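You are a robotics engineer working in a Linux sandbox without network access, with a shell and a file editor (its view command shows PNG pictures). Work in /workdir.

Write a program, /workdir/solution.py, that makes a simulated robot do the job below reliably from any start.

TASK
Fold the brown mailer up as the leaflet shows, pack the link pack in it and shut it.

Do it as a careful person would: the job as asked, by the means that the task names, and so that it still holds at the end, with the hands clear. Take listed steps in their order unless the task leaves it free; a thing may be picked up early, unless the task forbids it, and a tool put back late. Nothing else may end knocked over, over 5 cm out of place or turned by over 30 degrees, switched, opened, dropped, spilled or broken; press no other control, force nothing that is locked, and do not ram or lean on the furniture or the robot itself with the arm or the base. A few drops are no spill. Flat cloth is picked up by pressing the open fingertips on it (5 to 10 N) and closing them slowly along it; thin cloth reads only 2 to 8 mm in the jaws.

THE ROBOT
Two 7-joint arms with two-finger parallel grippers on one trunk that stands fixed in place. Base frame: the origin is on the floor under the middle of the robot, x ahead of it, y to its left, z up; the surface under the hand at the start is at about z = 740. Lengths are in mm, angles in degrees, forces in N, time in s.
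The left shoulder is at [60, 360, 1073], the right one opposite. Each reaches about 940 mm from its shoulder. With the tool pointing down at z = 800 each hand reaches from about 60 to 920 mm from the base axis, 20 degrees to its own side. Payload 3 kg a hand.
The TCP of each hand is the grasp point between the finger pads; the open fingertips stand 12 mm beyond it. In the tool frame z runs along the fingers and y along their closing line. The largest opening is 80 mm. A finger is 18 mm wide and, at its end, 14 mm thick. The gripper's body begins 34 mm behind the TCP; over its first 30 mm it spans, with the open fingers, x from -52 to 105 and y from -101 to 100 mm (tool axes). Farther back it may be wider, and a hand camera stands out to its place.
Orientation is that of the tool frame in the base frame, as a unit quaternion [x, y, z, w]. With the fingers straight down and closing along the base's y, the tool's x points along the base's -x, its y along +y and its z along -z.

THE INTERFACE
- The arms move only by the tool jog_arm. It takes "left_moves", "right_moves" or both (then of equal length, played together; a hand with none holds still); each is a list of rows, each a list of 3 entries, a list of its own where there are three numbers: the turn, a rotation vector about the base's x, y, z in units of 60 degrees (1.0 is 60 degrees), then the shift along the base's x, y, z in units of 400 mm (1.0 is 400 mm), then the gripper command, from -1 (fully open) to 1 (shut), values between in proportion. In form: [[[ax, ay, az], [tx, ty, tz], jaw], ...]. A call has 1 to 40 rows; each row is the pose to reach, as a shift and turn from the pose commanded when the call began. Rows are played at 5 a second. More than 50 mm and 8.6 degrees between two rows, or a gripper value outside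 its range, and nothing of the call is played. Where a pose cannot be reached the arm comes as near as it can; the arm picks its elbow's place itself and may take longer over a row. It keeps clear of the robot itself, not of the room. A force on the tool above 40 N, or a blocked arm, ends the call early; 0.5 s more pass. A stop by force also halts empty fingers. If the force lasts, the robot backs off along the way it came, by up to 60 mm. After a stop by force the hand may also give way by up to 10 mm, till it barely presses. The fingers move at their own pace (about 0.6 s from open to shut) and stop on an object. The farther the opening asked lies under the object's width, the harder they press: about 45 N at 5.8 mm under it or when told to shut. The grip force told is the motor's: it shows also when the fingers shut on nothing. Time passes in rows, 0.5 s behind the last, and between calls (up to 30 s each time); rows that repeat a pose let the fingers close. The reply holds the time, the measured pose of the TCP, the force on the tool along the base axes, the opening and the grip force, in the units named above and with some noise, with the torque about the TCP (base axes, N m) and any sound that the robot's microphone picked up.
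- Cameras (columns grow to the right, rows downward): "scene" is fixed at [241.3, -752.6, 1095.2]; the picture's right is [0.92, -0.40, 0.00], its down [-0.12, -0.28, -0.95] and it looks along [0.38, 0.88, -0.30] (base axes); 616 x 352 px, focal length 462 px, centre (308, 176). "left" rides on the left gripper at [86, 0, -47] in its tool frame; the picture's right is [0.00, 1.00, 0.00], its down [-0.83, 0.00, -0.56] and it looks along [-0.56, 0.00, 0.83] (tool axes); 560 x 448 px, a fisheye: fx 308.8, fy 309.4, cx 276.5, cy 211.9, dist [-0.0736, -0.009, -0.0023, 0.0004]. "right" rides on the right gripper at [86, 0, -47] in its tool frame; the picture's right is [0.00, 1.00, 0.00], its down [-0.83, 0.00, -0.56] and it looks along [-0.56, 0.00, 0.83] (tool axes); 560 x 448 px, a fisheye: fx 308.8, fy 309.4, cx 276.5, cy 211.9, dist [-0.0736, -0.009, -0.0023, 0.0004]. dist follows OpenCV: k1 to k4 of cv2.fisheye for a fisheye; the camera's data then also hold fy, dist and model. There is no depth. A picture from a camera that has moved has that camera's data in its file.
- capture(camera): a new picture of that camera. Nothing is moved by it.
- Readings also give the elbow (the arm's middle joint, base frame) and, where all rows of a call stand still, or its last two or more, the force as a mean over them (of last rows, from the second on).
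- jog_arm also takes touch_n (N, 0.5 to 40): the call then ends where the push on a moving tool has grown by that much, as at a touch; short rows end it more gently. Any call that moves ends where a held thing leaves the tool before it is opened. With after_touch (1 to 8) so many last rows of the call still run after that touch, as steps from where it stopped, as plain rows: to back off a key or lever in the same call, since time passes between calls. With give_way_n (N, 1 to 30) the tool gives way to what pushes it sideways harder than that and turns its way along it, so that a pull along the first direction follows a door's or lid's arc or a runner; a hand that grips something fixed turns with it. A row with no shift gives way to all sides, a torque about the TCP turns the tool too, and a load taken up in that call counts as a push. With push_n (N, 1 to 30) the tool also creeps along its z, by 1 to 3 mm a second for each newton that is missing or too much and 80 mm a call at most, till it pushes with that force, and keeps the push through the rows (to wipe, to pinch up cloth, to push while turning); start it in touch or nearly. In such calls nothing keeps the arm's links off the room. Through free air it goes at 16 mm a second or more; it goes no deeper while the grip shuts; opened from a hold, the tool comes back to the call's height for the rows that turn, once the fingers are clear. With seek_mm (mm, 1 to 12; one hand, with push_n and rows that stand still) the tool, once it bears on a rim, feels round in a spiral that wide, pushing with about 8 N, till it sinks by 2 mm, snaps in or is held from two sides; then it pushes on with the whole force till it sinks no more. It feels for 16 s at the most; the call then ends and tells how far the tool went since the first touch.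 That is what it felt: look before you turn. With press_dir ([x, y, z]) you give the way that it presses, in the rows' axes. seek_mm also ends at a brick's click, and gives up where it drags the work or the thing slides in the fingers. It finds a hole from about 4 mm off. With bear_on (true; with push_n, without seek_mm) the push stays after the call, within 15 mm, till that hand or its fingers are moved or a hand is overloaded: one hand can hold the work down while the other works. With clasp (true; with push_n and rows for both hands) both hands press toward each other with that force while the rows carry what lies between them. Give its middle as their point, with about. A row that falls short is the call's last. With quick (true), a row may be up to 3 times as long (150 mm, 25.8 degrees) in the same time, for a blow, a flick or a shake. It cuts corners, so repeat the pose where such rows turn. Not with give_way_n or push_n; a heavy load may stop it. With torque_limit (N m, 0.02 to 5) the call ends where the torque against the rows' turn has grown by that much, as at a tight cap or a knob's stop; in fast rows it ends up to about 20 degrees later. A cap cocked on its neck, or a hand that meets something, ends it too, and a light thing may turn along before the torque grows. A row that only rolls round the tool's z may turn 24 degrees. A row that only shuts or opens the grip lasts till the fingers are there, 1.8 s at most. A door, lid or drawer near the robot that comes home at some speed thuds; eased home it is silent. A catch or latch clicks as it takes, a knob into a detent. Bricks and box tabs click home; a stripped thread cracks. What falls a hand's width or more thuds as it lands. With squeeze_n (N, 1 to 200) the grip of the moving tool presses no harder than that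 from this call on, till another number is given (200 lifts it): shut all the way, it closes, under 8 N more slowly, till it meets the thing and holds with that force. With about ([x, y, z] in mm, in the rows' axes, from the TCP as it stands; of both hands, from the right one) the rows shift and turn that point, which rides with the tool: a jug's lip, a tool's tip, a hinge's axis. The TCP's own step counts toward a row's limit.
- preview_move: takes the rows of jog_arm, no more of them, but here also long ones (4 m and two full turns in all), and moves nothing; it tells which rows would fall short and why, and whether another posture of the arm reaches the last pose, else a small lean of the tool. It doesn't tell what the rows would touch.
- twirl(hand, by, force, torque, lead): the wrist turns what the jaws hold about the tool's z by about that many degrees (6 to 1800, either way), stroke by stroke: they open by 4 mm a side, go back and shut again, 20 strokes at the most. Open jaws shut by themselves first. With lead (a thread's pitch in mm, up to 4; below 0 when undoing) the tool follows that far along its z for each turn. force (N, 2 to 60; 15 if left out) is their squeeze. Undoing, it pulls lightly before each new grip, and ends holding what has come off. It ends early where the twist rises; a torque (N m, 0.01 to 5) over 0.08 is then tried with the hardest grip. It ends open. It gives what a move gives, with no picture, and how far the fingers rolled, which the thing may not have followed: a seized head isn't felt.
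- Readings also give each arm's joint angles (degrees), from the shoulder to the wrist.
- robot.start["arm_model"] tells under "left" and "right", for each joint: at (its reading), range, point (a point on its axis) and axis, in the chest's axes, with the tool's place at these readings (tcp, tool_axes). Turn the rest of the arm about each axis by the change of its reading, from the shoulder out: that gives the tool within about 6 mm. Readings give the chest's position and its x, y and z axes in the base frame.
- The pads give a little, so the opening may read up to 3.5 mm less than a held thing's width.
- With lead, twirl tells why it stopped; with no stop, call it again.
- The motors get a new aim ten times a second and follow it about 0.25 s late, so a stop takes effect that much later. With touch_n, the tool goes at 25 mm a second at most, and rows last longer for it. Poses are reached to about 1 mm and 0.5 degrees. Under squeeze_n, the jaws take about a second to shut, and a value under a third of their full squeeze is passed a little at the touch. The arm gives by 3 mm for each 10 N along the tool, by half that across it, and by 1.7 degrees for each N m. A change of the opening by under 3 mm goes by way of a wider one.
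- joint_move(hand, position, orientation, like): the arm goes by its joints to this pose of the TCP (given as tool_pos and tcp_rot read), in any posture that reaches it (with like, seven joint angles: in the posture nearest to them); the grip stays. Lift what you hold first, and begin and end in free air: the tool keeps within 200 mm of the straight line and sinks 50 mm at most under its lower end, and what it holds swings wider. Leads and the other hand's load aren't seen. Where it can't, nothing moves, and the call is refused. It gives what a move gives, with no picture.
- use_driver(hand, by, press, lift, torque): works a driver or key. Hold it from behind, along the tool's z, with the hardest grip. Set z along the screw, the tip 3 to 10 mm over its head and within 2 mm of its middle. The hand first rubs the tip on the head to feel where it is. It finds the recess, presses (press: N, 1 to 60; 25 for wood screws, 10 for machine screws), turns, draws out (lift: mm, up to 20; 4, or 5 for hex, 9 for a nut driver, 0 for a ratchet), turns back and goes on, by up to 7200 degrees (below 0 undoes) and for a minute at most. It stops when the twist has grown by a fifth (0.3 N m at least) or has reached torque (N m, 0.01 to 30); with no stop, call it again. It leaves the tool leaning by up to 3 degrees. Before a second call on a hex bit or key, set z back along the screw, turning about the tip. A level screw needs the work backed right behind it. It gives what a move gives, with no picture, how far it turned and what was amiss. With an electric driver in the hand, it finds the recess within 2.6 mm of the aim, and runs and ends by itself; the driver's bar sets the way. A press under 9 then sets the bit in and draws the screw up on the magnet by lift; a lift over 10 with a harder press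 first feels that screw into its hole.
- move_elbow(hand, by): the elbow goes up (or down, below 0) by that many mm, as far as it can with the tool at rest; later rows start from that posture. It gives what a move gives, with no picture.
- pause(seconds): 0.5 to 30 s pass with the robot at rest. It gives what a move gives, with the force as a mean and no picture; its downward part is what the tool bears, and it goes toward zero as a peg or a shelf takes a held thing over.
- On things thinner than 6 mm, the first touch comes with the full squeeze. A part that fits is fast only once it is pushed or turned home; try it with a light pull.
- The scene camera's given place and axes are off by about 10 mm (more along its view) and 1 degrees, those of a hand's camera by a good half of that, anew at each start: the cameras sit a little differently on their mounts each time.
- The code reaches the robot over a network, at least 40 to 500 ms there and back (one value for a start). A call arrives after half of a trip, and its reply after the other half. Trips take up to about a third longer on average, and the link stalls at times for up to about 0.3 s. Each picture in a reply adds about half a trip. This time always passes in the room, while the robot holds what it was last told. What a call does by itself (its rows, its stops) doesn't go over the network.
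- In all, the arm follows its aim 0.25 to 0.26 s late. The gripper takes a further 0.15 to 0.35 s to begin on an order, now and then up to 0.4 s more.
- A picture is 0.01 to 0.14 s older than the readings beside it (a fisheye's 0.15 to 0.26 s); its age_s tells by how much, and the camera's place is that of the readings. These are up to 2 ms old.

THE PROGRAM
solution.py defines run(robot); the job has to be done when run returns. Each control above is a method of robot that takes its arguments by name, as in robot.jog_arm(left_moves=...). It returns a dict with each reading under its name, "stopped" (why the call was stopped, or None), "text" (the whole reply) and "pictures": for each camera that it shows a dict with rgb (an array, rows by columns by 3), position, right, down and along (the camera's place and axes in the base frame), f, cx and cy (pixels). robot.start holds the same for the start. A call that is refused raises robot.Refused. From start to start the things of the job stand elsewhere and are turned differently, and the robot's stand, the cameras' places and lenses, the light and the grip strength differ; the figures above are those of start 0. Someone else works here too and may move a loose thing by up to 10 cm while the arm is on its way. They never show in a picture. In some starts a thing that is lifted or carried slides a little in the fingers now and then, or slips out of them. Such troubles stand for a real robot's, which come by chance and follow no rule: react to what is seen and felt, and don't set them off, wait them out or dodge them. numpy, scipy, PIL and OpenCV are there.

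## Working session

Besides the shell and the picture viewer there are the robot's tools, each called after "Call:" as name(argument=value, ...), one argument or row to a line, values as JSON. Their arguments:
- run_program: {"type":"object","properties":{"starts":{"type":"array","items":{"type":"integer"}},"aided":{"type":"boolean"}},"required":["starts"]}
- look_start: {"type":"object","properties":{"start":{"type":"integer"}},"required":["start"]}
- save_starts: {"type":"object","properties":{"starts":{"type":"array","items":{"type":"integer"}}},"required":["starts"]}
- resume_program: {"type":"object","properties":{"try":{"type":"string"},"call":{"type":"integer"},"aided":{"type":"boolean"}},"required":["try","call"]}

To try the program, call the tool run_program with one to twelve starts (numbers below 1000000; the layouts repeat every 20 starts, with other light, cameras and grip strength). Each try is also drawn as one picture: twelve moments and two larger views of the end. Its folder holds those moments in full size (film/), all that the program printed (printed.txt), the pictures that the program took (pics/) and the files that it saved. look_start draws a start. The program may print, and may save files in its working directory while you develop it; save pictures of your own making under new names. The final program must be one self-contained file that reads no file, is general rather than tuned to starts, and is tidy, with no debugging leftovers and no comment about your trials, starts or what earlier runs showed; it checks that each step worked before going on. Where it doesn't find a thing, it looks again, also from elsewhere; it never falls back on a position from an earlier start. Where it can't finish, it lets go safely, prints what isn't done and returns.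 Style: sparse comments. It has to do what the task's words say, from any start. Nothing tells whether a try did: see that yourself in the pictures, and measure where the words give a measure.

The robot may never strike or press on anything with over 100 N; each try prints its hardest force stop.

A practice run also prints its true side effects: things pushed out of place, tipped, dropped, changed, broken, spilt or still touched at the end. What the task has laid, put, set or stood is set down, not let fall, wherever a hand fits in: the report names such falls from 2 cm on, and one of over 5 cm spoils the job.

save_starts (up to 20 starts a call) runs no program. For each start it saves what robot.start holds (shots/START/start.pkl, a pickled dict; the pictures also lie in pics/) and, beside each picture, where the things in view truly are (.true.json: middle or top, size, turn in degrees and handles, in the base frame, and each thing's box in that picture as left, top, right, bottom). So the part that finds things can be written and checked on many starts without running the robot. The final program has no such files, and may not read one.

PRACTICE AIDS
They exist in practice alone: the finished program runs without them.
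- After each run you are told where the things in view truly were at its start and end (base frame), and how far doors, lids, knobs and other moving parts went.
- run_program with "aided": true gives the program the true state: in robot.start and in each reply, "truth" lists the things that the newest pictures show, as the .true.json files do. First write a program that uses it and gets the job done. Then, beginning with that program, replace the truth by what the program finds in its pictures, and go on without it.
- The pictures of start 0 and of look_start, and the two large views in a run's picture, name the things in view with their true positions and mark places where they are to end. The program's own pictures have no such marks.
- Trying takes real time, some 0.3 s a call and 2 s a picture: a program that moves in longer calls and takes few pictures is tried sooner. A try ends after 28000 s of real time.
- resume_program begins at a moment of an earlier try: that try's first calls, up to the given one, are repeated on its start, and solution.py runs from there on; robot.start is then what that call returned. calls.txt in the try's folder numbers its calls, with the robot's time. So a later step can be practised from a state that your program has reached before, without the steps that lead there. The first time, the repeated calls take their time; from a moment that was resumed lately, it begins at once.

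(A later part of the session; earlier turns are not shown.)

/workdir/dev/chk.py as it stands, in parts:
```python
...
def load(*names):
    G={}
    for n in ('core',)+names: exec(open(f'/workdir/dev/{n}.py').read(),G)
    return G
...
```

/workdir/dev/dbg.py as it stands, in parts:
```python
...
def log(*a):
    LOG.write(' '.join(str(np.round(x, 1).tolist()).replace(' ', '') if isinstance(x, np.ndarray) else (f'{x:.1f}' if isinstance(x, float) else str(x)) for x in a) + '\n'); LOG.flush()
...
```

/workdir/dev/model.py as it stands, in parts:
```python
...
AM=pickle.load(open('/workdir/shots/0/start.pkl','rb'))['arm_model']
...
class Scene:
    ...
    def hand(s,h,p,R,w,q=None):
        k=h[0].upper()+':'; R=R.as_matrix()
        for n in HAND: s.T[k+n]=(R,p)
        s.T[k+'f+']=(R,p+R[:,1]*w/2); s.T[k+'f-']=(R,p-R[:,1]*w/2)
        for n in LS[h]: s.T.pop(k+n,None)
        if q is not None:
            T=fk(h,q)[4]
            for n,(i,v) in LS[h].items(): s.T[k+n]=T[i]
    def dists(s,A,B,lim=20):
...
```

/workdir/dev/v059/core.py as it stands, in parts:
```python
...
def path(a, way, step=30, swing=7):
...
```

Call:
run_program(
  starts=[1,3,5,7,15,19],
  aided=true,
)

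```text
start 1: the program ran to its end; ended at 1063 s after 479 calls; force stops 0; side effects: none; picture: runs/061_start1/film.png
truly, at the start (base frame, mm): brown mailer middle [491.0, -103.0, 741.0], turned -124.0 degrees; link pack middle [579.0, 228.0, 755.0], turned 115.0 degrees; brown mailer inside top [494.0, -105.0, 743.0], turned -124.0 degrees; brown mailer right lid wing middle [567.0, -261.0, 741.0], turned to 0.0 degrees (shut 90.0, open 0.0); brown mailer lid middle [615.0, -186.0, 741.0], turned to -0.0 degrees (shut 90.0, open 0.0); brown mailer tuck flap middle [673.0, -225.0, 741.0], turned to -0.0 degrees (shut 90.0, open 0.0); brown mailer back wall middle [554.0, -145.0, 741.0], turned to -0.0 degrees (shut 90.0, open 0.0); brown mailer right back ear middle [496.0, -229.0, 741.0], turned to 0.0 degrees (shut 90.0, open 0.0); brown mailer left lid wing middle [666.0, -113.0, 741.0], turned to 0.0 degrees (shut 90.0, open 0.0); brown mailer left inner wall middle [581.0, 31.0, 741.0], turned to 0.0 degrees (shut 90.0, open 0.0); brown mailer left back ear middle [609.0, -59.0, 741.0], turned to 0.0 degrees (shut 90.0, open 0.0); brown mailer left wall top middle [566.0, 9.0, 741.0], turned to -0.0 degrees (shut 90.0, open 0.0); brown mailer right outer wall middle [431.0, -192.0, 741.0], turned to -0.0 degrees (shut 90.0, open 0.0); brown mailer right wall top middle [416.0, -215.0, 741.0], turned to -0.0 degrees (shut 90.0, open 0.0); leaflet middle [890.0, -162.0, 873.0], turned -91.0 degrees; brown mailer right inner wall middle [401.0, -237.0, 741.0], turned to 0.0 degrees (shut 90.0, open 0.0)
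truly, at the end (base frame, mm): brown mailer middle [477.0, -75.0, 742.0], turned -89.0 degrees; link pack middle [477.0, -71.0, 758.0], turned 90.0 degrees; brown mailer right lid wing middle [477.0, -146.0, 807.0], turned to 90.3 degrees (shut 90.0, open 0.0); brown mailer right wall top middle [478.0, -155.0, 789.0], turned to 95.1 degrees (shut 90.0, open 0.0); brown mailer right outer wall middle [478.0, -158.0, 766.0], turned to 89.4 degrees (shut 90.0, open 0.0); brown mailer tuck flap middle [427.0, -75.0, 846.0], turned to 45.3 degrees (shut 90.0, open 0.0); brown mailer lid middle [487.0, -74.0, 819.0], turned to 51.6 degrees (shut 90.0, open 0.0); brown mailer left lid wing middle [475.0, -3.0, 807.0], turned to 90.7 degrees (shut 90.0, open 0.0); brown mailer left wall top middle [476.0, 6.0, 790.0], turned to 89.9 degrees (shut 90.0, open 0.0); brown mailer front wall middle [423.0, -75.0, 765.0], turned to 85.3 degrees (shut 90.0, open 0.0); brown mailer left outer wall middle [476.0, 9.0, 766.0], turned to 89.4 degrees (shut 90.0, open 0.0); brown mailer back wall middle [528.0, -74.0, 766.0], turned to 91.5 degrees (shut 90.0, open 0.0); brown mailer left inner wall middle [476.0, 2.0, 766.0], turned to 89.2 degrees (shut 90.0, open 0.0)
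truly, parts that move: brown mailer right lid wing turns from 90 (shut) to 0 (open) degrees: 0 at the start, 0 to 163.8 on the way, 90.3 at the end; brown mailer lid turns from 90 (shut) to 0 (open) degrees: -0 at the start, -82.9 to 87 on the way, 51.6 at the end; brown mailer tuck flap turns from 90 (shut) to 0 (open) degrees: -0 at the start, -0.8 to 102.2 on the way, 45.3 at the end; brown mailer back wall turns from 90 (shut) to 0 (open) degrees: -0 at the start, -0 to 154.3 on the way, 91.5 at the end; brown mailer right back ear turns from 90 (shut) to 0 (open) degrees: 0 at the start, -48.6 to 169.5 on the way, 89.4 at the end; brown mailer left lid wing turns from 90 (shut) to 0 (open) degrees: 0 at the start, -0.7 to 163.3 on the way, 90.7 at the end; brown mailer left inner wall turns from 90 (shut) to 0 (open) degrees: 0 at the start, 0 to 106.8 on the way, 89.2 at the end; brown mailer left back ear turns from 90 (shut) to 0 (open) degrees: 0 at the start, -48.6 to 172 on the way, 89.4 at the end
Not done: shut the lid. Reason: the lid does not stay shut.

start 3: the program ran to its end; ended at 902 s after 453 calls; force stops 1, the hardest at 40 N; side effects: none; picture: runs/061_start3/film.png
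truly, at the start (base frame, mm): brown mailer middle [502.0, 66.0, 741.0], turned -177.0 degrees; link pack middle [399.0, 254.0, 755.0], turned -56.0 degrees; brown mailer inside top [502.0, 62.0, 743.0], turned -177.0 degrees; brown mailer left lid wing middle [598.0, -80.0, 741.0], turned to 0.0 degrees (shut 90.0, open 0.0); brown mailer tuck flap middle [512.0, -153.0, 741.0], turned to -0.0 degrees (shut 90.0, open 0.0); brown mailer lid middle [509.0, -83.0, 741.0], turned to -0.0 degrees (shut 90.0, open 0.0); leaflet middle [799.0, -20.0, 873.0], turned -90.0 degrees; brown mailer left back ear middle [607.0, -3.0, 741.0], turned to 0.0 degrees (shut 90.0, open 0.0); brown mailer back wall middle [505.0, -9.0, 741.0], turned to -0.0 degrees (shut 90.0, open 0.0); brown mailer right lid wing middle [420.0, -88.0, 741.0], turned to 0.0 degrees (shut 90.0, open 0.0); brown mailer front wall middle [499.0, 141.0, 741.0], turned to 0.0 degrees (shut 90.0, open 0.0); brown mailer left front ear middle [600.0, 145.0, 741.0], turned to -0.0 degrees (shut 90.0, open 0.0); brown mailer left outer wall middle [609.0, 71.0, 741.0], turned to -0.0 degrees (shut 90.0, open 0.0); brown mailer left wall top middle [637.0, 72.0, 741.0], turned to -0.0 degrees (shut 90.0, open 0.0); brown mailer left inner wall middle [663.0, 74.0, 741.0], turned to 0.0 degrees (shut 90.0, open 0.0); brown mailer right back ear middle [403.0, -13.0, 741.0], turned to 0.0 degrees (shut 90.0, open 0.0)
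truly, at the end (base frame, mm): brown mailer inside top [473.0, -74.0, 743.0], turned -90.0 degrees; brown mailer right wall top middle [469.0, -154.0, 789.0], turned to 94.4 degrees (shut 90.0, open 0.0); brown mailer right outer wall middle [469.0, -157.0, 766.0], turned to 89.4 degrees (shut 90.0, open 0.0); brown mailer right front ear middle [438.0, -154.0, 766.0], turned to 89.4 degrees (shut 90.0, open 0.0); brown mailer right inner wall middle [469.0, -150.0, 766.0], turned to 84.7 degrees (shut 90.0, open 0.0); brown mailer right lid wing middle [469.0, -145.0, 770.0], turned to 93.0 degrees (shut 90.0, open 0.0); brown mailer lid middle [469.0, -74.0, 787.0], turned to 91.0 degrees (shut 90.0, open 0.0); brown mailer left wall top middle [468.0, 6.0, 790.0], turned to 90.3 degrees (shut 90.0, open 0.0); brown mailer front wall middle [415.0, -74.0, 765.0], turned to 85.3 degrees (shut 90.0, open 0.0); brown mailer tuck flap middle [420.0, -74.0, 764.0], turned to 88.3 degrees (shut 90.0, open 0.0); brown mailer left outer wall middle [468.0, 10.0, 766.0], turned to 89.4 degrees (shut 90.0, open 0.0); brown mailer left front ear middle [437.0, 6.0, 766.0], turned to 89.4 degrees (shut 90.0, open 0.0); brown mailer back wall middle [520.0, -74.0, 766.0], turned to 91.6 degrees (shut 90.0, open 0.0); brown mailer left inner wall middle [468.0, 3.0, 766.0], turned to 88.8 degrees (shut 90.0, open 0.0); brown mailer left lid wing middle [468.0, -1.0, 770.0], turned to 88.6 degrees (shut 90.0, open 0.0)
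truly, parts that move: brown mailer left lid wing turns from 90 (shut) to 0 (open) degrees: 0 at the start, 0 to 160.6 on the way, 88.6 at the end; brown mailer tuck flap turns from 90 (shut) to 0 (open) degrees: -0 at the start, -0.1 to 106.6 on the way, 88.3 at the end; brown mailer lid turns from 90 (shut) to 0 (open) degrees: -0 at the start, -83 to 91.1 on the way, 91 at the end; brown mailer left back ear turns from 90 (shut) to 0 (open) degrees: 0 at the start, -46.4 to 172 on the way, 89.4 at the end; brown mailer back wall turns from 90 (shut) to 0 (open) degrees: -0 at the start, -0 to 153.7 on the way, 91.6 at the end; brown mailer right lid wing turns from 90 (shut) to 0 (open) degrees: 0 at the start, 0 to 170.2 on the way, 93 at the end; brown mailer front wall turns from 90 (shut) to 0 (open) degrees: 0 at the start, 0 to 155.6 on the way, 85.3 at the end; brown mailer left front ear turns from 90 (shut) to 0 (open) degrees: -0 at the start, -61.3 to 166.4 on the way, 89.4 at the end

start 5: the program ran to its end; ended at 971 s after 512 calls; force stops 0; side effects: none; picture: runs/061_start5/film.png
truly, at the start (base frame, mm): brown mailer middle [530.0, -34.0, 741.0], turned -170.0 degrees; link pack middle [593.0, 280.0, 755.0], turned -172.0 degrees; brown mailer inside top [531.0, -38.0, 743.0], turned -170.0 degrees; brown mailer left front ear middle [617.0, 57.0, 741.0], turned to -0.0 degrees (shut 90.0, open 0.0); brown mailer front wall middle [517.0, 40.0, 741.0], turned to 0.0 degrees (shut 90.0, open 0.0); brown mailer right lid wing middle [469.0, -198.0, 741.0], turned to 0.0 degrees (shut 90.0, open 0.0); brown mailer lid middle [557.0, -181.0, 741.0], turned to -0.0 degrees (shut 90.0, open 0.0); brown mailer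 tuck flap middle [569.0, -250.0, 741.0], turned to -0.0 degrees (shut 90.0, open 0.0); brown mailer back wall middle [543.0, -108.0, 741.0], turned to -0.0 degrees (shut 90.0, open 0.0); brown mailer right back ear middle [443.0, -125.0, 741.0], turned to 0.0 degrees (shut 90.0, open 0.0); brown mailer left lid wing middle [644.0, -166.0, 741.0], turned to 0.0 degrees (shut 90.0, open 0.0); brown mailer right front ear middle [416.0, 21.0, 741.0], turned to -0.0 degrees (shut 90.0, open 0.0); brown mailer right outer wall middle [424.0, -53.0, 741.0], turned to -0.0 degrees (shut 90.0, open 0.0); brown mailer left back ear middle [644.0, -89.0, 741.0], turned to 0.0 degrees (shut 90.0, open 0.0); brown mailer right wall top middle [397.0, -58.0, 741.0], turned to -0.0 degrees (shut 90.0, open 0.0); brown mailer left outer wall middle [636.0, -15.0, 741.0], turned to -0.0 degrees (shut 90.0, open 0.0)
truly, at the end (base frame, mm): brown mailer middle [481.0, -70.0, 741.0], turned -90.0 degrees; link pack middle [483.0, -67.0, 758.0], turned -89.0 degrees; brown mailer right lid wing middle [483.0, -142.0, 807.0], turned to 90.0 degrees (shut 90.0, open 0.0); brown mailer right wall top middle [482.0, -151.0, 789.0], turned to 95.0 degrees (shut 90.0, open 0.0); brown mailer right outer wall middle [482.0, -154.0, 766.0], turned to 89.4 degrees (shut 90.0, open 0.0); brown mailer tuck flap middle [435.0, -71.0, 848.0], turned to 45.3 degrees (shut 90.0, open 0.0); brown mailer lid middle [494.0, -70.0, 820.0], turned to 53.0 degrees (shut 90.0, open 0.0); brown mailer left lid wing middle [482.0, 2.0, 807.0], turned to 88.6 degrees (shut 90.0, open 0.0); brown mailer left wall top middle [481.0, 10.0, 790.0], turned to 89.6 degrees (shut 90.0, open 0.0); brown mailer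 left outer wall middle [481.0, 13.0, 766.0], turned to 89.4 degrees (shut 90.0, open 0.0); brown mailer front wall middle [428.0, -71.0, 765.0], turned to 85.3 degrees (shut 90.0, open 0.0); brown mailer left inner wall middle [481.0, 6.0, 766.0], turned to 89.5 degrees (shut 90.0, open 0.0)
truly, parts that move: brown mailer left front ear turns from 90 (shut) to 0 (open) degrees: -0 at the start, -60.4 to 162.9 on the way, 89.4 at the end; brown mailer front wall turns from 90 (shut) to 0 (open) degrees: 0 at the start, 0 to 155.4 on the way, 85.3 at the end; brown mailer right lid wing turns from 90 (shut) to 0 (open) degrees: 0 at the start, 0 to 161.7 on the way, 90 at the end; brown mailer lid turns from 90 (shut) to 0 (open) degrees: -0 at the start, -82.4 to 89 on the way, 53 at the end; brown mailer tuck flap turns from 90 (shut) to 0 (open) degrees: -0 at the start, -0.1 to 101.6 on the way, 45.3 at the end; brown mailer back wall turns from 90 (shut) to 0 (open) degrees: -0 at the start, -0.2 to 154.9 on the way, 89.2 at the end; brown mailer right back ear turns from 90 (shut) to 0 (open) degrees: 0 at the start, -52.5 to 172 on the way, 89.4 at the end; brown mailer left lid wing turns from 90 (shut) to 0 (open) degrees: 0 at the start, 0 to 162.5 on the way, 88.6 at the end
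Not done: shut the lid. Reason: the lid does not stay shut.

start 7: the program ran to its end; ended at 822 s after 405 calls; force stops 0; side effects: none; picture: runs/061_start7/film.png
truly, at the start (base frame, mm): brown mailer middle [560.0, 83.0, 741.0], turned -148.0 degrees; link pack middle [510.0, 269.0, 755.0], turned 15.0 degrees; brown mailer inside top [562.0, 80.0, 743.0], turned -148.0 degrees; brown mailer tuck flap middle [677.0, -102.0, 741.0], turned to -0.0 degrees (shut 90.0, open 0.0); brown mailer right lid wing middle [565.0, -92.0, 741.0], turned to 0.0 degrees (shut 90.0, open 0.0); brown mailer lid middle [640.0, -43.0, 741.0], turned to -0.0 degrees (shut 90.0, open 0.0); brown mailer left lid wing middle [716.0, 4.0, 741.0], turned to 0.0 degrees (shut 90.0, open 0.0); brown mailer back wall middle [600.0, 20.0, 741.0], turned to -0.0 degrees (shut 90.0, open 0.0); brown mailer right back ear middle [513.0, -34.0, 741.0], turned to 0.0 degrees (shut 90.0, open 0.0); brown mailer front wall middle [519.0, 147.0, 741.0], turned to 0.0 degrees (shut 90.0, open 0.0); brown mailer left back ear middle [685.0, 76.0, 741.0], turned to 0.0 degrees (shut 90.0, open 0.0); brown mailer left front ear middle [606.0, 201.0, 741.0], turned to -0.0 degrees (shut 90.0, open 0.0); brown mailer right outer wall middle [469.0, 26.0, 741.0], turned to -0.0 degrees (shut 90.0, open 0.0); brown mailer right wall top middle [446.0, 11.0, 741.0], turned to -0.0 degrees (shut 90.0, open 0.0); brown mailer right front ear middle [434.0, 91.0, 741.0], turned to -0.0 degrees (shut 90.0, open 0.0); brown mailer right inner wall middle [423.0, -3.0, 741.0], turned to 0.0 degrees (shut 90.0, open 0.0)
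truly, at the end (base frame, mm): brown mailer inside top [481.0, -72.0, 743.0], turned -90.0 degrees; brown mailer right wall top middle [477.0, -152.0, 789.0], turned to 95.0 degrees (shut 90.0, open 0.0); brown mailer right front ear middle [446.0, -152.0, 766.0], turned to 89.4 degrees (shut 90.0, open 0.0); brown mailer right outer wall middle [477.0, -155.0, 766.0], turned to 89.4 degrees (shut 90.0, open 0.0); brown mailer right inner wall middle [477.0, -148.0, 766.0], turned to 84.1 degrees (shut 90.0, open 0.0); brown mailer right lid wing middle [477.0, -143.0, 770.0], turned to 93.7 degrees (shut 90.0, open 0.0); brown mailer lid middle [477.0, -72.0, 787.0], turned to 91.0 degrees (shut 90.0, open 0.0); brown mailer left wall top middle [476.0, 9.0, 789.0], turned to 90.9 degrees (shut 90.0, open 0.0); brown mailer front wall middle [423.0, -72.0, 765.0], turned to 85.3 degrees (shut 90.0, open 0.0); brown mailer tuck flap middle [428.0, -72.0, 765.0], turned to 88.4 degrees (shut 90.0, open 0.0); brown mailer left outer wall middle [476.0, 12.0, 766.0], turned to 89.4 degrees (shut 90.0, open 0.0); brown mailer left front ear middle [445.0, 8.0, 766.0], turned to 89.4 degrees (shut 90.0, open 0.0); brown mailer left inner wall middle [476.0, 5.0, 766.0], turned to 88.3 degrees (shut 90.0, open 0.0); brown mailer left lid wing middle [476.0, 0.0, 770.0], turned to 90.1 degrees (shut 90.0, open 0.0); brown mailer back wall middle [527.0, -71.0, 766.0], turned to 91.6 degrees (shut 90.0, open 0.0)
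truly, parts that move: brown mailer tuck flap turns from 90 (shut) to 0 (open) degrees: -0 at the start, -0.4 to 111.5 on the way, 88.4 at the end; brown mailer right lid wing turns from 90 (shut) to 0 (open) degrees: 0 at the start, -0.2 to 172 on the way, 93.7 at the end; brown mailer lid turns from 90 (shut) to 0 (open) degrees: -0 at the start, -82.7 to 91 on the way, 91 at the end; brown mailer left lid wing turns from 90 (shut) to 0 (open) degrees: 0 at the start, 0 to 162.8 on the way, 90.1 at the end; brown mailer back wall turns from 90 (shut) to 0 (open) degrees: -0 at the start, -0 to 156.3 on the way, 91.6 at the end; brown mailer right back ear turns from 90 (shut) to 0 (open) degrees: 0 at the start, -57 to 172 on the way, 89.4 at the end; brown mailer front wall turns from 90 (shut) to 0 (open) degrees: 0 at the start, 0 to 155.7 on the way, 85.3 at the end; brown mailer left back ear turns from 90 (shut) to 0 (open) degrees: 0 at the start, -57 to 169.6 on the way, 89.4 at the end

start 15: the program ran to its end; ended at 965 s after 471 calls; force stops 0; side effects: pk links was dropped, not set down; link pack was let fall 5 cm into its place; picture: runs/061_start15/film.png
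truly, at the start (base frame, mm): brown mailer middle [607.0, -3.0, 741.0], turned 154.0 degrees; link pack middle [518.0, 335.0, 755.0], turned 89.0 degrees; brown mailer inside top [605.0, -6.0, 743.0], turned 154.0 degrees; leaflet middle [897.0, -163.0, 873.0], turned -98.0 degrees; brown mailer left back ear middle [666.0, -114.0, 741.0], turned to 0.0 degrees (shut 90.0, open 0.0); brown mailer left lid wing middle [620.0, -177.0, 741.0], turned to 0.0 degrees (shut 90.0, open 0.0); brown mailer left wall top middle [728.0, -62.0, 741.0], turned to -0.0 degrees (shut 90.0, open 0.0); brown mailer left outer wall middle [704.0, -50.0, 741.0], turned to -0.0 degrees (shut 90.0, open 0.0); brown mailer left inner wall middle [752.0, -74.0, 741.0], turned to 0.0 degrees (shut 90.0, open 0.0); brown mailer lid middle [541.0, -137.0, 741.0], turned to -0.0 degrees (shut 90.0, open 0.0); brown mailer back wall middle [574.0, -71.0, 741.0], turned to -0.0 degrees (shut 90.0, open 0.0); brown mailer right front ear middle [549.0, 109.0, 741.0], turned to -0.0 degrees (shut 90.0, open 0.0); brown mailer tuck flap middle [510.0, -200.0, 741.0], turned to -0.0 degrees (shut 90.0, open 0.0); brown mailer left front ear middle [732.0, 19.0, 741.0], turned to -0.0 degrees (shut 90.0, open 0.0); brown mailer right inner wall middle [463.0, 69.0, 741.0], turned to 0.0 degrees (shut 90.0, open 0.0); brown mailer right wall top middle [486.0, 57.0, 741.0], turned to -0.0 degrees (shut 90.0, open 0.0)
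truly, at the end (base frame, mm): brown mailer middle [481.0, -75.0, 741.0], turned -91.0 degrees; link pack middle [479.0, -79.0, 758.0], turned 89.0 degrees; brown mailer right lid wing middle [480.0, -146.0, 806.0], turned to 92.3 degrees (shut 90.0, open 0.0); brown mailer right wall top middle [480.0, -155.0, 789.0], turned to 94.9 degrees (shut 90.0, open 0.0); brown mailer right outer wall middle [480.0, -159.0, 766.0], turned to 89.4 degrees (shut 90.0, open 0.0); brown mailer tuck flap middle [432.0, -74.0, 846.0], turned to 45.0 degrees (shut 90.0, open 0.0); brown mailer lid middle [492.0, -75.0, 819.0], turned to 52.8 degrees (shut 90.0, open 0.0); brown mailer left lid wing middle [482.0, -3.0, 806.0], turned to 90.1 degrees (shut 90.0, open 0.0); brown mailer left wall top middle [483.0, 5.0, 790.0], turned to 89.8 degrees (shut 90.0, open 0.0); brown mailer front wall middle [428.0, -74.0, 765.0], turned to 85.3 degrees (shut 90.0, open 0.0); brown mailer left outer wall middle [483.0, 8.0, 766.0], turned to 89.4 degrees (shut 90.0, open 0.0); brown mailer back wall middle [532.0, -76.0, 766.0], turned to 90.5 degrees (shut 90.0, open 0.0); brown mailer left inner wall middle [483.0, 1.0, 766.0], turned to 89.4 degrees (shut 90.0, open 0.0)
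truly, parts that move: brown mailer left back ear turns from 90 (shut) to 0 (open) degrees: 0 at the start, -45.4 to 172 on the way, 89.4 at the end; brown mailer left lid wing turns from 90 (shut) to 0 (open) degrees: 0 at the start, -0.1 to 162.7 on the way, 90.1 at the end; brown mailer left wall top turns from 90 (shut) to 0 (open) degrees: -0 at the start, -0.4 to 98.2 on the way, 89.8 at the end; brown mailer left outer wall turns from 90 (shut) to 0 (open) degrees: -0 at the start, -0 to 90.5 on the way, 89.4 at the end; brown mailer left inner wall turns from 90 (shut) to 0 (open) degrees: 0 at the start, 0 to 109.2 on the way, 89.4 at the end; brown mailer lid turns from 90 (shut) to 0 (open) degrees: -0 at the start, -82.3 to 88.8 on the way, 52.8 at the end; brown mailer back wall turns from 90 (shut) to 0 (open) degrees: -0 at the start, -0 to 153.4 on the way, 90.5 at the end; brown mailer right front ear turns from 90 (shut) to 0 (open) degrees: -0 at the start, -63.2 to 165.1 on the way, 89.4 at the end
Not done: shut the lid. Reason: the lid does not stay shut.

start 19: the program ran to its end; ended at 740 s after 355 calls; force stops 0; side effects: link pack was let fall 2 cm into its place; picture: runs/061_start19/film.png
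truly, at the start (base frame, mm): brown mailer middle [479.0, 0.0, 741.0], turned 94.0 degrees; link pack middle [473.0, 294.0, 755.0], turned -28.0 degrees; brown mailer inside top [475.0, 0.0, 743.0], turned 94.0 degrees; brown mailer left front ear middle [560.0, -97.0, 741.0], turned to -0.0 degrees (shut 90.0, open 0.0); brown mailer left outer wall middle [487.0, -107.0, 741.0], turned to -0.0 degrees (shut 90.0, open 0.0); brown mailer left wall top middle [489.0, -135.0, 741.0], turned to -0.0 degrees (shut 90.0, open 0.0); brown mailer left inner wall middle [490.0, -161.0, 741.0], turned to 0.0 degrees (shut 90.0, open 0.0); brown mailer front wall middle [554.0, 5.0, 741.0], turned to 0.0 degrees (shut 90.0, open 0.0); brown mailer left back ear middle [412.0, -107.0, 741.0], turned to 0.0 degrees (shut 90.0, open 0.0); brown mailer back wall middle [404.0, -5.0, 741.0], turned to -0.0 degrees (shut 90.0, open 0.0); brown mailer left lid wing middle [335.0, -99.0, 741.0], turned to 0.0 degrees (shut 90.0, open 0.0); brown mailer right inner wall middle [468.0, 161.0, 741.0], turned to 0.0 degrees (shut 90.0, open 0.0); brown mailer right front ear middle [547.0, 107.0, 741.0], turned to -0.0 degrees (shut 90.0, open 0.0); brown mailer right outer wall middle [472.0, 107.0, 741.0], turned to -0.0 degrees (shut 90.0, open 0.0); brown mailer lid middle [330.0, -10.0, 741.0], turned to -0.0 degrees (shut 90.0, open 0.0); leaflet middle [816.0, -56.0, 873.0], turned -99.0 degrees
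truly, at the end (base frame, mm): brown mailer middle [475.0, -86.0, 757.0], turned -91.0 degrees; link pack middle [476.0, 37.0, 755.0], turned -89.0 degrees; brown mailer inside top [479.0, -86.0, 759.0], turned -91.0 degrees; brown mailer right lid wing middle [553.0, -176.0, 837.0], turned to 89.1 degrees (shut 90.0, open 0.0); brown mailer right wall top middle [474.0, -173.0, 789.0], turned to 95.1 degrees (shut 90.0, open 0.0); brown mailer tuck flap middle [597.0, -113.0, 892.0], turned to 54.7 degrees (shut 90.0, open 0.0); brown mailer right outer wall middle [474.0, -172.0, 765.0], turned to 89.4 degrees (shut 90.0, open 0.0); brown mailer right inner wall middle [474.0, -165.0, 767.0], turned to 84.0 degrees (shut 90.0, open 0.0); brown mailer right back ear middle [504.0, -169.0, 765.0], turned to 89.4 degrees (shut 90.0, open 0.0); brown mailer lid middle [565.0, -102.0, 838.0], turned to -43.1 degrees (shut 90.0, open 0.0); brown mailer front wall middle [422.0, -89.0, 781.0], turned to 87.1 degrees (shut 90.0, open 0.0); brown mailer back wall middle [527.0, -91.0, 781.0], turned to 87.2 degrees (shut 90.0, open 0.0); brown mailer left wall top middle [476.0, -16.0, 819.0], turned to 90.2 degrees (shut 90.0, open 0.0); brown mailer left lid wing middle [555.0, -34.0, 864.0], turned to 90.3 degrees (shut 90.0, open 0.0); brown mailer left outer wall middle [476.0, -8.0, 797.0], turned to 89.4 degrees (shut 90.0, open 0.0); brown mailer left front ear middle [445.0, -11.0, 796.0], turned to 89.4 degrees (shut 90.0, open 0.0)
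truly, parts that move: brown mailer left front ear turns from 90 (shut) to 0 (open) degrees: -0 at the start, -54.6 to 167.4 on the way, 89.4 at the end; brown mailer left outer wall turns from 90 (shut) to 0 (open) degrees: -0 at the start, -0 to 90.6 on the way, 89.4 at the end; brown mailer left wall top turns from 90 (shut) to 0 (open) degrees: -0 at the start, -0.5 to 98.7 on the way, 90.2 at the end; brown mailer left inner wall turns from 90 (shut) to 0 (open) degrees: 0 at the start, 0 to 106.2 on the way, 89 at the end; brown mailer front wall turns from 90 (shut) to 0 (open) degrees: 0 at the start, 0 to 153.7 on the way, 87.1 at the end; brown mailer left back ear turns from 90 (shut) to 0 (open) degrees: 0 at the start, -48.5 to 172 on the way, 89.4 at the end; brown mailer back wall turns from 90 (shut) to 0 (open) degrees: -0 at the start, -0 to 154.2 on the way, 87.2 at the end; brown mailer left lid wing turns from 90 (shut) to 0 (open) degrees: 0 at the start, -0.1 to 162.3 on the way, 90.3 at the end
Not done: put the pack in, shut the lid. Reason: the mailer is not to be made out.
```

```bash
cd /workdir; for s in 1 3 5 7 15 19; do echo "## $s"; grep -E '^!' runs/061_start$s/log.txt | cut -c1-170; done
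```

```text
## 1
! KEY 0
! STOP 195 seat:316<roll_side:361 stopped in row 3 (left hand): the held thing left the tool; the commanded pose is now the measured one
! STOP 196 seat:316<roll_side:361 stopped in row 3 (left hand): the held thing left the tool; the commanded pose is now the measured one
! STOP 268 fold_wing:427 stopped in row 1 (left hand): the held thing left the tool; the commanded pose is now the measured one
! INJECTED drop None {'name': 'link pack', 'centre': [527.0, 161.0, 755.0], 'size': [95.0, 52.0, 30.0], 'yaw': 103.0, 'tilt': 0, 'foot_top_z': [740.0, 770.0]}
! INJECTED lid 0
! TROUBLE 375 shut_lid:542 the lid does not stay shut
! TROUBLE 401 shut_lid:542 the lid does not stay shut
! TROUBLE 427 shut_lid:542 the lid does not stay shut
! TROUBLE 453 shut_lid:542 the lid does not stay shut
! TROUBLE 479 shut_lid:542 the lid does not stay shut
! GAVE UP the lid does not stay shut
## 3
! KEY 1
! STOP 79 raise_back:235 stopped in row 7 (left hand): the force on the tool passed its limit at 40 N (the readings are from after the stop); the commanded pose is now th
! TROUBLE 79 raise_back:235 stopped in row 7 (left hand): the force on the tool passed its limit at 40 N (the readings are from after the stop); the commanded pose is now
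! STOP 240 seat:316<roll_side:361 stopped in row 3 (left hand): the held thing left the tool; the commanded pose is now the measured one
! INJECTED drop -165 {'name': 'link pack', 'centre': [468.0, 94.0, 755.0], 'size': [95.0, 52.0, 30.0], 'yaw': -90.0, 'tilt': 0, 'foot_top_z': [740.0, 770.0]}
! INJECTED lid 1
## 5
! KEY 2
! STOP 199 seat:316<roll_side:361 stopped in row 3 (left hand): the held thing left the tool; the commanded pose is now the measured one
! STOP 245 seat:316<roll_side:361 stopped in row 3 (right hand): the held thing left the tool; the commanded pose is now the measured one
! TROUBLE 325 pack_in:502 the pack has slid in the jaws
! INJECTED drop -85 {'name': 'link pack', 'centre': [476.0, 120.0, 755.0], 'size': [95.0, 52.0, 30.0], 'yaw': -89.0, 'tilt': 180, 'foot_top_z': [740.0, 770.0]}
! INJECTED lid 2
! TROUBLE 408 shut_lid:542 the lid does not stay shut
! TROUBLE 434 shut_lid:542 the lid does not stay shut
! TROUBLE 460 shut_lid:542 the lid does not stay shut
! TROUBLE 486 shut_lid:542 the lid does not stay shut
! TROUBLE 512 shut_lid:542 the lid does not stay shut
! GAVE UP the lid does not stay shut
## 7
! KEY 3
! STOP 196 seat:316<roll_side:361 stopped in row 3 (left hand): the held thing left the tool; the commanded pose is now the measured one
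! STOP 197 seat:317<roll_side:361 stopped in row 5 (left hand): the held thing left the tool; the commanded pose is now the measured one
! STOP 244 seat:316<roll_side:361 stopped in row 3 (right hand): the held thing left the tool; the commanded pose is now the measured one
! STOP 245 seat:316<roll_side:361 stopped in row 3 (right hand): the held thing left the tool; the commanded pose is now the measured one
! STOP 246 seat:316<roll_side:361 stopped in row 3 (right hand): the held thing left the tool; the commanded pose is now the measured one
! INJECTED drop -45 {'name': 'link pack', 'centre': [475.0, -30.0, 783.0], 'size': [95.0, 52.0, 30.0], 'yaw': 91.0, 'tilt': 36, 'foot_top_z': [743.0, 823.0]}
! INJECTED lid 3
## 15
! KEY 4
! STOP 199 seat:316<roll_side:361 stopped in row 3 (left hand): the held thing left the tool; the commanded pose is now the measured one
! STOP 243 seat:316<roll_side:361 stopped in row 3 (right hand): the held thing left the tool; the commanded pose is now the measured one
! STOP 245 seat:316<roll_side:361 stopped in row 3 (right hand): the held thing left the tool; the commanded pose is now the measured one
! STOP 270 fold_wing:427 stopped in row 1 (left hand): the held thing left the tool; the commanded pose is now the measured one
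! INJECTED drop 0 {'name': 'link pack', 'centre': [475.0, -69.0, 758.0], 'size': [95.0, 52.0, 30.0], 'yaw': 91.0, 'tilt': 0, 'foot_top_z': [743.0, 773.0]}
! INJECTED lid 4
! TROUBLE 367 shut_lid:542 the lid does not stay shut
! TROUBLE 393 shut_lid:542 the lid does not stay shut
! TROUBLE 419 shut_lid:542 the lid does not stay shut
! TROUBLE 445 shut_lid:542 the lid does not stay shut
! TROUBLE 471 shut_lid:542 the lid does not stay shut
! GAVE UP the lid does not stay shut
## 19
! KEY 5
! STOP 194 seat:316<roll_side:361 stopped in row 3 (left hand): the held thing left the tool; the commanded pose is now the measured one
! INJECTED drop -115 {'name': 'link pack', 'centre': [477.0, 47.0, 781.0], 'size': [95.0, 52.0, 30.0], 'yaw': -90.0, 'tilt': 37, 'foot_top_z': [740.0, 821.0]}
! TROUBLE 335  the mailer is not to be made out
! TROUBLE 341  the mailer is not to be made out
! TROUBLE 347  the mailer is not to be made out
! TROUBLE 353  the mailer is not to be made out
! GAVE UP the mailer is not to be made out
```

```bash
cd /workdir && grep -E 'shut_lid|^# look' runs/061_start5/log.txt | awk '/shut_lid/{f=1} f' | head -44 | sed -E 's/l[bf]e[0-9-]+ |r[bf]e[0-9-]+ |[lr][oti][0-9]+ //g' | cut -c1-150
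```

```text
  391 o shut_lid:530 L [-2.8,1.5,188.4] F [0,0,0] w 55.4 | F85 B85 L-45 T54 lw89 rw90 [479.0, -69.0, 741.0] -89.0
  392 o shut_lid:530 L [-87.0,49.0,183.4] F [-1,1,1] w 55.4 | F85 B85 L-45 T54 lw89 rw90 [479.0, -69.0, 741.0] -89.0
  393 o shut_lid:530 L [-134.3,135.7,194.5] F [0,0,1] w 55.4 | F85 B85 L-45 T54 lw89 rw90 [479.0, -69.0, 741.0] -89.0
# look 395 shut_lid:531 m=0.006 d [2.1,0.3,0.1] L-46/-45 T56/54 0.7s
  396 o shut_lid:532 L [-57.0,135.1,71.6] F [0,0,0] w 0.1 | F85 B85 L-45 T54 lw89 rw90 [479.0, -69.0, 741.0] -89.0
  397 o shut_lid:533 L [-48.1,8.6,101.2] F [1,1,2] w 0.1 | F85 B85 L44 T54 lw89 rw90 [479.0, -69.0, 741.0] -89.0
  398 o shut_lid:534 L [-47.7,-33.0,76.3] F [2,-2,1] w 50.5 | F85 B85 L68 T84 lw89 rw90 [479.0, -69.0, 741.0] -89.0
  399 o shut_lid:534 L [-48.2,-33.5,74.5] F [1,-1,1] w 50.7 | F85 B85 L69 T84 lw89 rw90 [479.0, -69.0, 741.0] -89.0
  400 o shut_lid:535 L [-47.2,-41.2,67.9] F [0,2,2] w 50.5 | F85 B85 L80 T55 lw89 rw90 [479.0, -69.0, 741.0] -89.0
  401 o shut_lid:536 L [-47.3,-40.0,62.9] F [0,0,2] w 50.5 | F85 B85 L84 T41 lw89 rw90 [479.0, -69.0, 741.0] -89.0
  402 o shut_lid:537 L [-47.3,-40.2,77.7] F [0,0,1] w 50.5 | F85 B85 L72 T45 lw89 rw90 [479.0, -69.0, 741.0] -89.0
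  403 o shut_lid:538 L [-47.3,-40.3,163.2] F [0,0,-1] w 50.3 | F85 B92 L44 T48 lw89 rw90 [479.0, -69.0, 741.0] -89.0
  404 o shut_lid:538 L [-379.4,-36.4,278.4] F [0,0,0] w 50.3 | F85 B92 L44 T48 lw89 rw90 [479.0, -69.0, 741.0] -89.0
  405 o shut_lid:540 R [79.3,-3.1,158.2] F [0,-1,0] w 59.4 | F85 B92 L44 T48 lw89 rw90 [479.0, -69.0, 741.0] -89.0
  406 o shut_lid:540 R [300.2,-50.9,278.3] F [0,0,0] w 59.4 | F85 B92 L44 T48 lw89 rw90 [479.0, -69.0, 741.0] -89.0
# look 408 shut_lid:541 m=0.004 d [0.1,1.4,0.0] L44/44 T47/48 3.3s
! TROUBLE 408 shut_lid:542 the lid does not stay shut
# look 412  m=0.002 d [1.1,0.6,0.1] L43/44 T47/48 0.3s
  413 o steady_box:442<shut_lid:528 R [147.1,0.1,126.7] F [0,-1,-1] w 59.4 | F85 B92 L44 T48 lw89 rw90 [479.0, -69.0, 741.0] -89.0
# look 415 steady_box:443<shut_lid:528 m=0.004 d [0.3,-0.0,0.4] L44/44 T47/48 0.5s
  416 o steady_box:444<shut_lid:528 R [79.7,-0.1,68.1] F [0,1,0] w 59.4 | F85 B92 L44 T48 lw89 rw90 [479.0, -69.0, 741.0] -89.0
  417 o steady_box:445<shut_lid:528 R [78.9,-0.5,59.5] F [0,0,2] w 59.4 | F85 B92 L44 T48 lw89 rw90 [479.0, -69.0, 741.0] -89.0
  418 o steady_box:445<shut_lid:528 R [78.4,-0.4,58.8] F [1,-4,22] w 59.9 | F85 B92 L44 T48 lw89 rw90 [479.0, -69.0, 741.0] -89.0
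  419 o shut_lid:530 L [-126.1,54.3,194.5] F [0,1,0] w 50.3 | F85 B92 L44 T48 lw89 rw90 [479.0, -69.0, 741.0] -89.0
# look 421 shut_lid:531 m=0.004 d [0.2,-0.4,0.3] L44/44 T47/48 0.4s
  422 o shut_lid:532 L [-47.7,55.6,133.4] F [0,0,-1] w 0.1 | F85 B92 L44 T48 lw89 rw90 [479.0, -69.0, 741.0] -89.0
  423 o shut_lid:533 L [-48.7,9.0,100.4] F [1,-1,1] w 0.1 | F85 B92 L46 T48 lw89 rw90 [479.0, -69.0, 741.0] -89.0
  424 o shut_lid:534 L [-47.9,-20.7,72.4] F [-1,-1,3] w 50.4 | F85 B92 L86 T44 lw89 rw90 [480.0, -69.0, 741.0] -89.0
  425 o shut_lid:534 L [-48.0,-21.4,71.5] F [0,-2,4] w 50.4 | F85 B92 L87 T39 lw89 rw90 [480.0, -69.0, 741.0] -89.0
  426 o shut_lid:535 L [-48.4,-40.3,66.9] F [-1,2,2] w 50.2 | F85 B92 L82 T48 lw89 rw90 [480.0, -69.0, 741.0] -89.0
  427 o shut_lid:536 L [-49.3,-39.9,63.1] F [0,0,3] w 50.2 | F85 B92 L84 T39 lw89 rw90 [480.0, -69.0, 741.0] -89.0
  428 o shut_lid:537 L [-47.1,-39.8,77.9] F [-1,0,1] w 50.2 | F85 B92 L72 T42 lw89 rw90 [480.0, -69.0, 741.0] -89.0
  429 o shut_lid:538 L [-48.0,-39.7,163.0] F [0,1,0] w 50.2 | F85 B92 L49 T46 lw89 rw90 [480.0, -69.0, 741.0] -89.0
  430 o shut_lid:538 L [-380.4,-33.4,278.5] F [0,-1,0] w 50.2 | F85 B92 L49 T46 lw89 rw90 [480.0, -69.0, 741.0] -89.0
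  431 o shut_lid:540 R [77.7,-1.9,159.9] F [0,0,-1] w 59.7 | F85 B92 L49 T46 lw89 rw90 [480.0, -70.0, 741.0] -89.0
  432 o shut_lid:540 R [299.8,-49.6,278.0] F [1,0,-1] w 59.7 | F85 B92 L49 T46 lw89 rw90 [480.0, -70.0, 741.0] -89.0
# look 434 shut_lid:541 m=0.006 d [-0.0,1.7,-0.2] L49/49 T46/46 2.5s
! TROUBLE 434 shut_lid:542 the lid does not stay shut
# look 438  m=0.002 d [0.9,0.8,-0.2] L49/49 T46/46 0.3s
  439 o steady_box:442<shut_lid:528 R [147.6,-0.4,127.0] F [0,0,-1] w 59.7 | F85 B92 L49 T46 lw89 rw90 [480.0, -70.0, 741.0] -89.0
# look 441 steady_box:443<shut_lid:528 m=0.006 d [0.1,0.6,0.1] L49/49 T46/46 0.4s
  442 o steady_box:444<shut_lid:528 R [78.5,0.0,67.7] F [0,0,0] w 59.7 | F85 B92 L49 T46 lw89 rw90 [480.0, -70.0, 741.0] -89.0
  443 o steady_box:445<shut_lid:528 R [79.1,-0.0,59.5] F [0,0,1] w 59.7 | F85 B92 L49 T46 lw89 rw90 [480.0, -70.0, 741.0] -89.0
  444 o steady_box:445<shut_lid:528 R [78.9,0.3,58.9] F [0,-3,21] w 59.9 | F85 B92 L49 T46 lw89 rw90 [480.0, -70.0, 741.0] -89.0
```

```bash
cd /workdir && ./lr 061_start3 75 81 | cut -c1-150; ./lr 054_start3 77 80 | cut -c1-150; grep -E 'pack_in|# held' runs/061_start5/log.txt | head -24 | sed -E 's/\|.*//' | cut -c1-150; echo; grep -hE '^! STOP' runs/05[349]_*/log.txt runs/06*/log.txt | grep -v 'held thing' | cut -c8-75
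```

```text
75 hold_base:214<228 L [0.3,-14.5,2.7] F [4,-3,19] w 59.2 | F88 B3 L3 [479,-71] -180
# look 77 raise_back:229 m=0.007 d [0,0.1,0.1] B3/3 L3/3 2.0s
78 raise_back:232 R [0.4,220.4,68.1] F [1,1,-1] w 0.2 | F88 B20 L6 T3 [479,-71] -180
79 raise_back:235 R [-0.3,213.1,31.3] F [0,0,0] w 0.2 | F88 B14 L3 T2 [479,-70] -180
! STOP 79 raise_back:235 row 7 (left hand): the force on the tool passed its limit at 40 N 
! TROUBLE 79 raise_back:235 row 7 (left hand): the force on the tool passed its limit at 40 N 
80 withdraw:554 R [-0.2,213.5,31.2] F [0,1,0] w 35.9 | F88 B14 L3 T2 [479,-70] 180
81 withdraw:554 R [0.1,254.9,58.2] F [1,0,1] w 35.9 | F88 B9 [479,-71] 180
# look 77 raise_back:228 m=0.007 d [-0.1,-0.3,0.3] B3/3 L3/3 1.4s
78 raise_back:231 R [0.6,220.2,68.7] F [1,0,-1] w 0.3 | F88 B20 L6 T3 [479,-72] -180
79 raise_back:234 R [-0.7,223.4,34.1] F [0,-1,-1] w 0.3 | F88 B14 L2 T2 [479,-71] -180
! STOP 79 raise_back:234 row 6 (left hand): the force on the tool passed its limit at 40 N 
! TROUBLE 79 raise_back:234 row 6 (left hand): the force on the tool passed its limit at 40 N 
80 withdraw:540 R [-0.6,223.8,34] F [0,0,-2] w 36.4 | F88 B13 L2 T2 [479,-71] -180
# pack 317 pack_in:482 [593.2,279.8,-171.7] [593.0, 280.0, 755.0] -172.0
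  318 o pack_in:486 L [-347.5,116.0,150.0] F [0,0,0] w 39.6 
# pack 319 pack_in:488 [595.0,280.5,8.1] [593.0, 280.0, 755.0] -172.0
  320 o pack_in:493 L [-348.8,118.9,41.9] F [-1,0,1] w 74.6 
  321 o pack_in:494 L [-348.3,118.5,15.9] F [0,0,0] w 74.6 
  322 o pack_in:495 L [-348.4,118.3,15.4] F [-1,-1,1] w 50.6 
  323 o pack_in:498 L [-348.2,119.0,28.1] F [0,0,-1] w 50.9 
  324 o pack_in:500 L [-165.3,0.5,28.7] F [0,0,-2] w 49.9 
# held 325 m=0.009 [480.0, 98.0, 756.0] [479.8,95.7,781.0]
# held 325 [0.5,-0.7,-0.0] 13.2
! TROUBLE 325 pack_in:502 the pack has slid in the jaws
# pack 339 pack_in:482 [481.3,96.5,-89.3] [480.0, 98.0, 755.0] 91.0
  340 o steady_box:442<pack_in:483 R [147.1,-0.5,126.7] F [1,0,0] w 68.5 
# look 342 steady_box:443<pack_in:483 m=0.004 d [0.7,0.4,-0.1]  0.4s
  343 o steady_box:444<pack_in:483 R [79.7,0.2,68.8] F [-1,0,-1] w 59.5 
  344 o steady_box:445<pack_in:483 R [79.4,0.8,59.6] F [0,0,1] w 59.5 
  345 o steady_box:445<pack_in:483 R [78.2,1.3,58.9] F [0,-3,21] w 59.5 
  346 o pack_in:486 L [-164.8,5.0,150.2] F [0,0,0] w 58.3 
# pack 347 pack_in:488 [481.1,102.5,-88.9] [480.0, 98.0, 755.0] 91.0
  348 o pack_in:493 L [-171.6,5.6,42.3] F [0,-1,0] w 75.4 
  349 o pack_in:494 L [-170.8,5.6,15.6] F [0,-1,-1] w 75.4 
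  350 o pack_in:495 L [-170.8,5.0,15.9] F [-1,0,-1] w 50.5 
  351 o pack_in:498 L [-171.1,4.1,28.0] F [0,0,0] w 50.5 
  352 o pack_in:500 L [-164.7,0.7,28.0] F [0,1,-1] w 50.5 

38 prise:65<raise_front:113 stopped in row 3 (left hand): the force 
31 prise:65<raise_front:113 stopped in row 7 (right hand): the force
32 withdraw:538 stopped in row 1 (right hand): the force on the tool
79 raise_back:234 stopped in row 6 (left hand): the force on the too
176 slip_under:190<roll_side:334 stopped in row 4 (left hand): the f
202 slip_under:190<roll_side:334 stopped in row 4 (left hand): the f
253 seat:308<roll_side:350 stopped in row 3 (right hand): the force 
51 raise_front:122 stopped in row 2 (left hand): the force on the to
40 raise_front:108 stopped in row 15 (left hand): the force on the t
97 raise_front:121 stopped (right hand): the force on the tool passe
79 raise_back:235 stopped in row 7 (left hand): the force on the too
```

```bash
cd /workdir && python3 - <<'E'
import pickle,numpy as np,sys
sys.path.insert(0,'dev')
from model import *
for run,rng in (('061_start3',(74,75,78,79)),('054_start3',(75,78,79))):
    H=pickle.load(open(f'runs/{run}/hist.pkl','rb'))
    for i in rng:
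        r=H[i]; S=Scene()
        for h in AM: S.hand(h,np.array(r[h+'_tool_pos']),Rot.from_quat(r[h+'_tcp_rot']),r[h+'_grip_width'],r[h+'_joint angles'])
        print(run,i,r['time'],'L',r['left_tool_pos'],np.round(r['left_joint angles']),r['left_ft_force'],'R',np.round(r['right_joint angles']),S.dists('L','R',60)[:1])
import glob
for run in sorted(glob.glob('runs/061*')+glob.glob('runs/059*')):
    H=pickle.load(open(f'{run}/hist.pkl','rb'))
    for l in open(run+'/log.txt'):
        if ' raise_back:235 ' in l and l.startswith('  '):
            i=int(l.split()[0]); r=H[i]; print(run[5:],np.round(r['left_joint angles']),r['left_ft_force'],r['left_tool_pos'][2],H[i-1]['left_ft_force']); break
E
```

```text
061_start3 74 153.5 L [480.4, -60.3, 755.5] [  8.  47.  36. 112. -46.  36. -16.] [-0.2, -0.1, 1.7] R [-14.  29.   4. 137.  68.  52.  18.] []
061_start3 75 155.2 L [480.7, -60.4, 755.0] [  8.  47.  36. 112. -46.  36. -15.] [-3.6, 3.4, 18.6] R [-14.  29.   4. 137.  68.  52.  18.] []
061_start3 78 162.9 L [480.9, -60.6, 755.0] [  8.  47.  36. 112. -46.  36. -15.] [-4.5, 5.6, 21.4] R [-14.  21.   5. 141.  68.  58.  22.] []
061_start3 79 165.0 L [481.3, -60.6, 755.5] [  9.  47.  35. 112. -46.  36. -15.] [0.0, -0.3, 0.8] R [-15.  29.   6. 137.  71.  59.  17.] []
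054_start3 75 146.9 L [478.7, -60.1, 755.1] [  8.  47.  36. 112. -46.  36. -15.] [-3.7, 4.1, 19.6] R [-15.  30.   5. 137.  67.  52.  18.] []
054_start3 78 153.9 L [478.9, -60.3, 755.1] [  8.  47.  36. 112. -46.  36. -15.] [-4.0, 3.1, 20.6] R [-15.  21.   6. 140.  67.  59.  23.] []
054_start3 79 155.9 L [479.7, -60.5, 755.2] [  9.  47.  36. 112. -46.  36. -16.] [-1.4, 0.1, 1.6] R [-16.  29.   6. 136.  68.  60.  18.] []
059_start23 [  9.  47.  35. 112. -46.  36. -15.] [-3.1, 4.3, 20.0] 755.1 [-3.4, 5.2, 19.1]
059_start24 [ 10.  45.  35. 115. -46.  34. -13.] [-2.3, 4.3, 18.0] 755.2 [-2.7, 3.9, 18.9]
059_start26 [  7.  49.  36. 108. -47.  38. -17.] [-3.2, 4.5, 20.2] 755.1 [-3.0, 5.6, 20.2]
059_start29 [  9.  47.  35. 112. -46.  36. -15.] [-1.4, 3.8, 19.8] 755.2 [-3.0, 5.3, 21.4]
059_start37 [  6.  54.  37.  99. -46.  43. -23.] [-3.4, 4.2, 18.1] 755.1 [-6.7, 5.5, 20.5]
059_start38 [  7.  49.  36. 108. -47.  38. -17.] [-2.0, 2.8, 18.9] 755.0 [-3.8, 4.3, 20.7]
059_start39 [  9.  47.  36. 112. -46.  36. -16.] [-3.5, 3.9, 21.1] 755.1 [-4.0, 4.8, 20.4]
059_start42 [  8.  47.  36. 112. -46.  36. -15.] [-2.1, 4.3, 20.3] 755.0 [-2.7, 5.2, 20.9]
061_start1 [  6.  54.  37. 100. -46.  43. -22.] [-4.2, 5.0, 18.9] 755.2 [-4.5, 6.2, 19.3]
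061_start15 [  6.  54.  37. 100. -46.  42. -23.] [-3.3, 4.2, 19.2] 755.2 [-5.5, 5.8, 21.0]
061_start19 [  8.  47.  36. 112. -46.  36. -15.] [-2.9, 3.9, 19.4] 755.1 [-2.6, 3.0, 17.1]
061_start3 [  9.  47.  35. 112. -46.  36. -15.] [0.0, -0.3, 0.8] 755.5 [-4.5, 5.6, 21.4]
061_start5 [  7.  50.  37. 108. -47.  39. -18.] [-2.8, 3.8, 20.4] 755.1 [-3.2, 5.6, 20.2]
061_start7 [  7.  50.  37. 107. -47.  39. -18.] [-3.7, 4.0, 20.4] 755.2 [-3.8, 4.0, 20.0]
```

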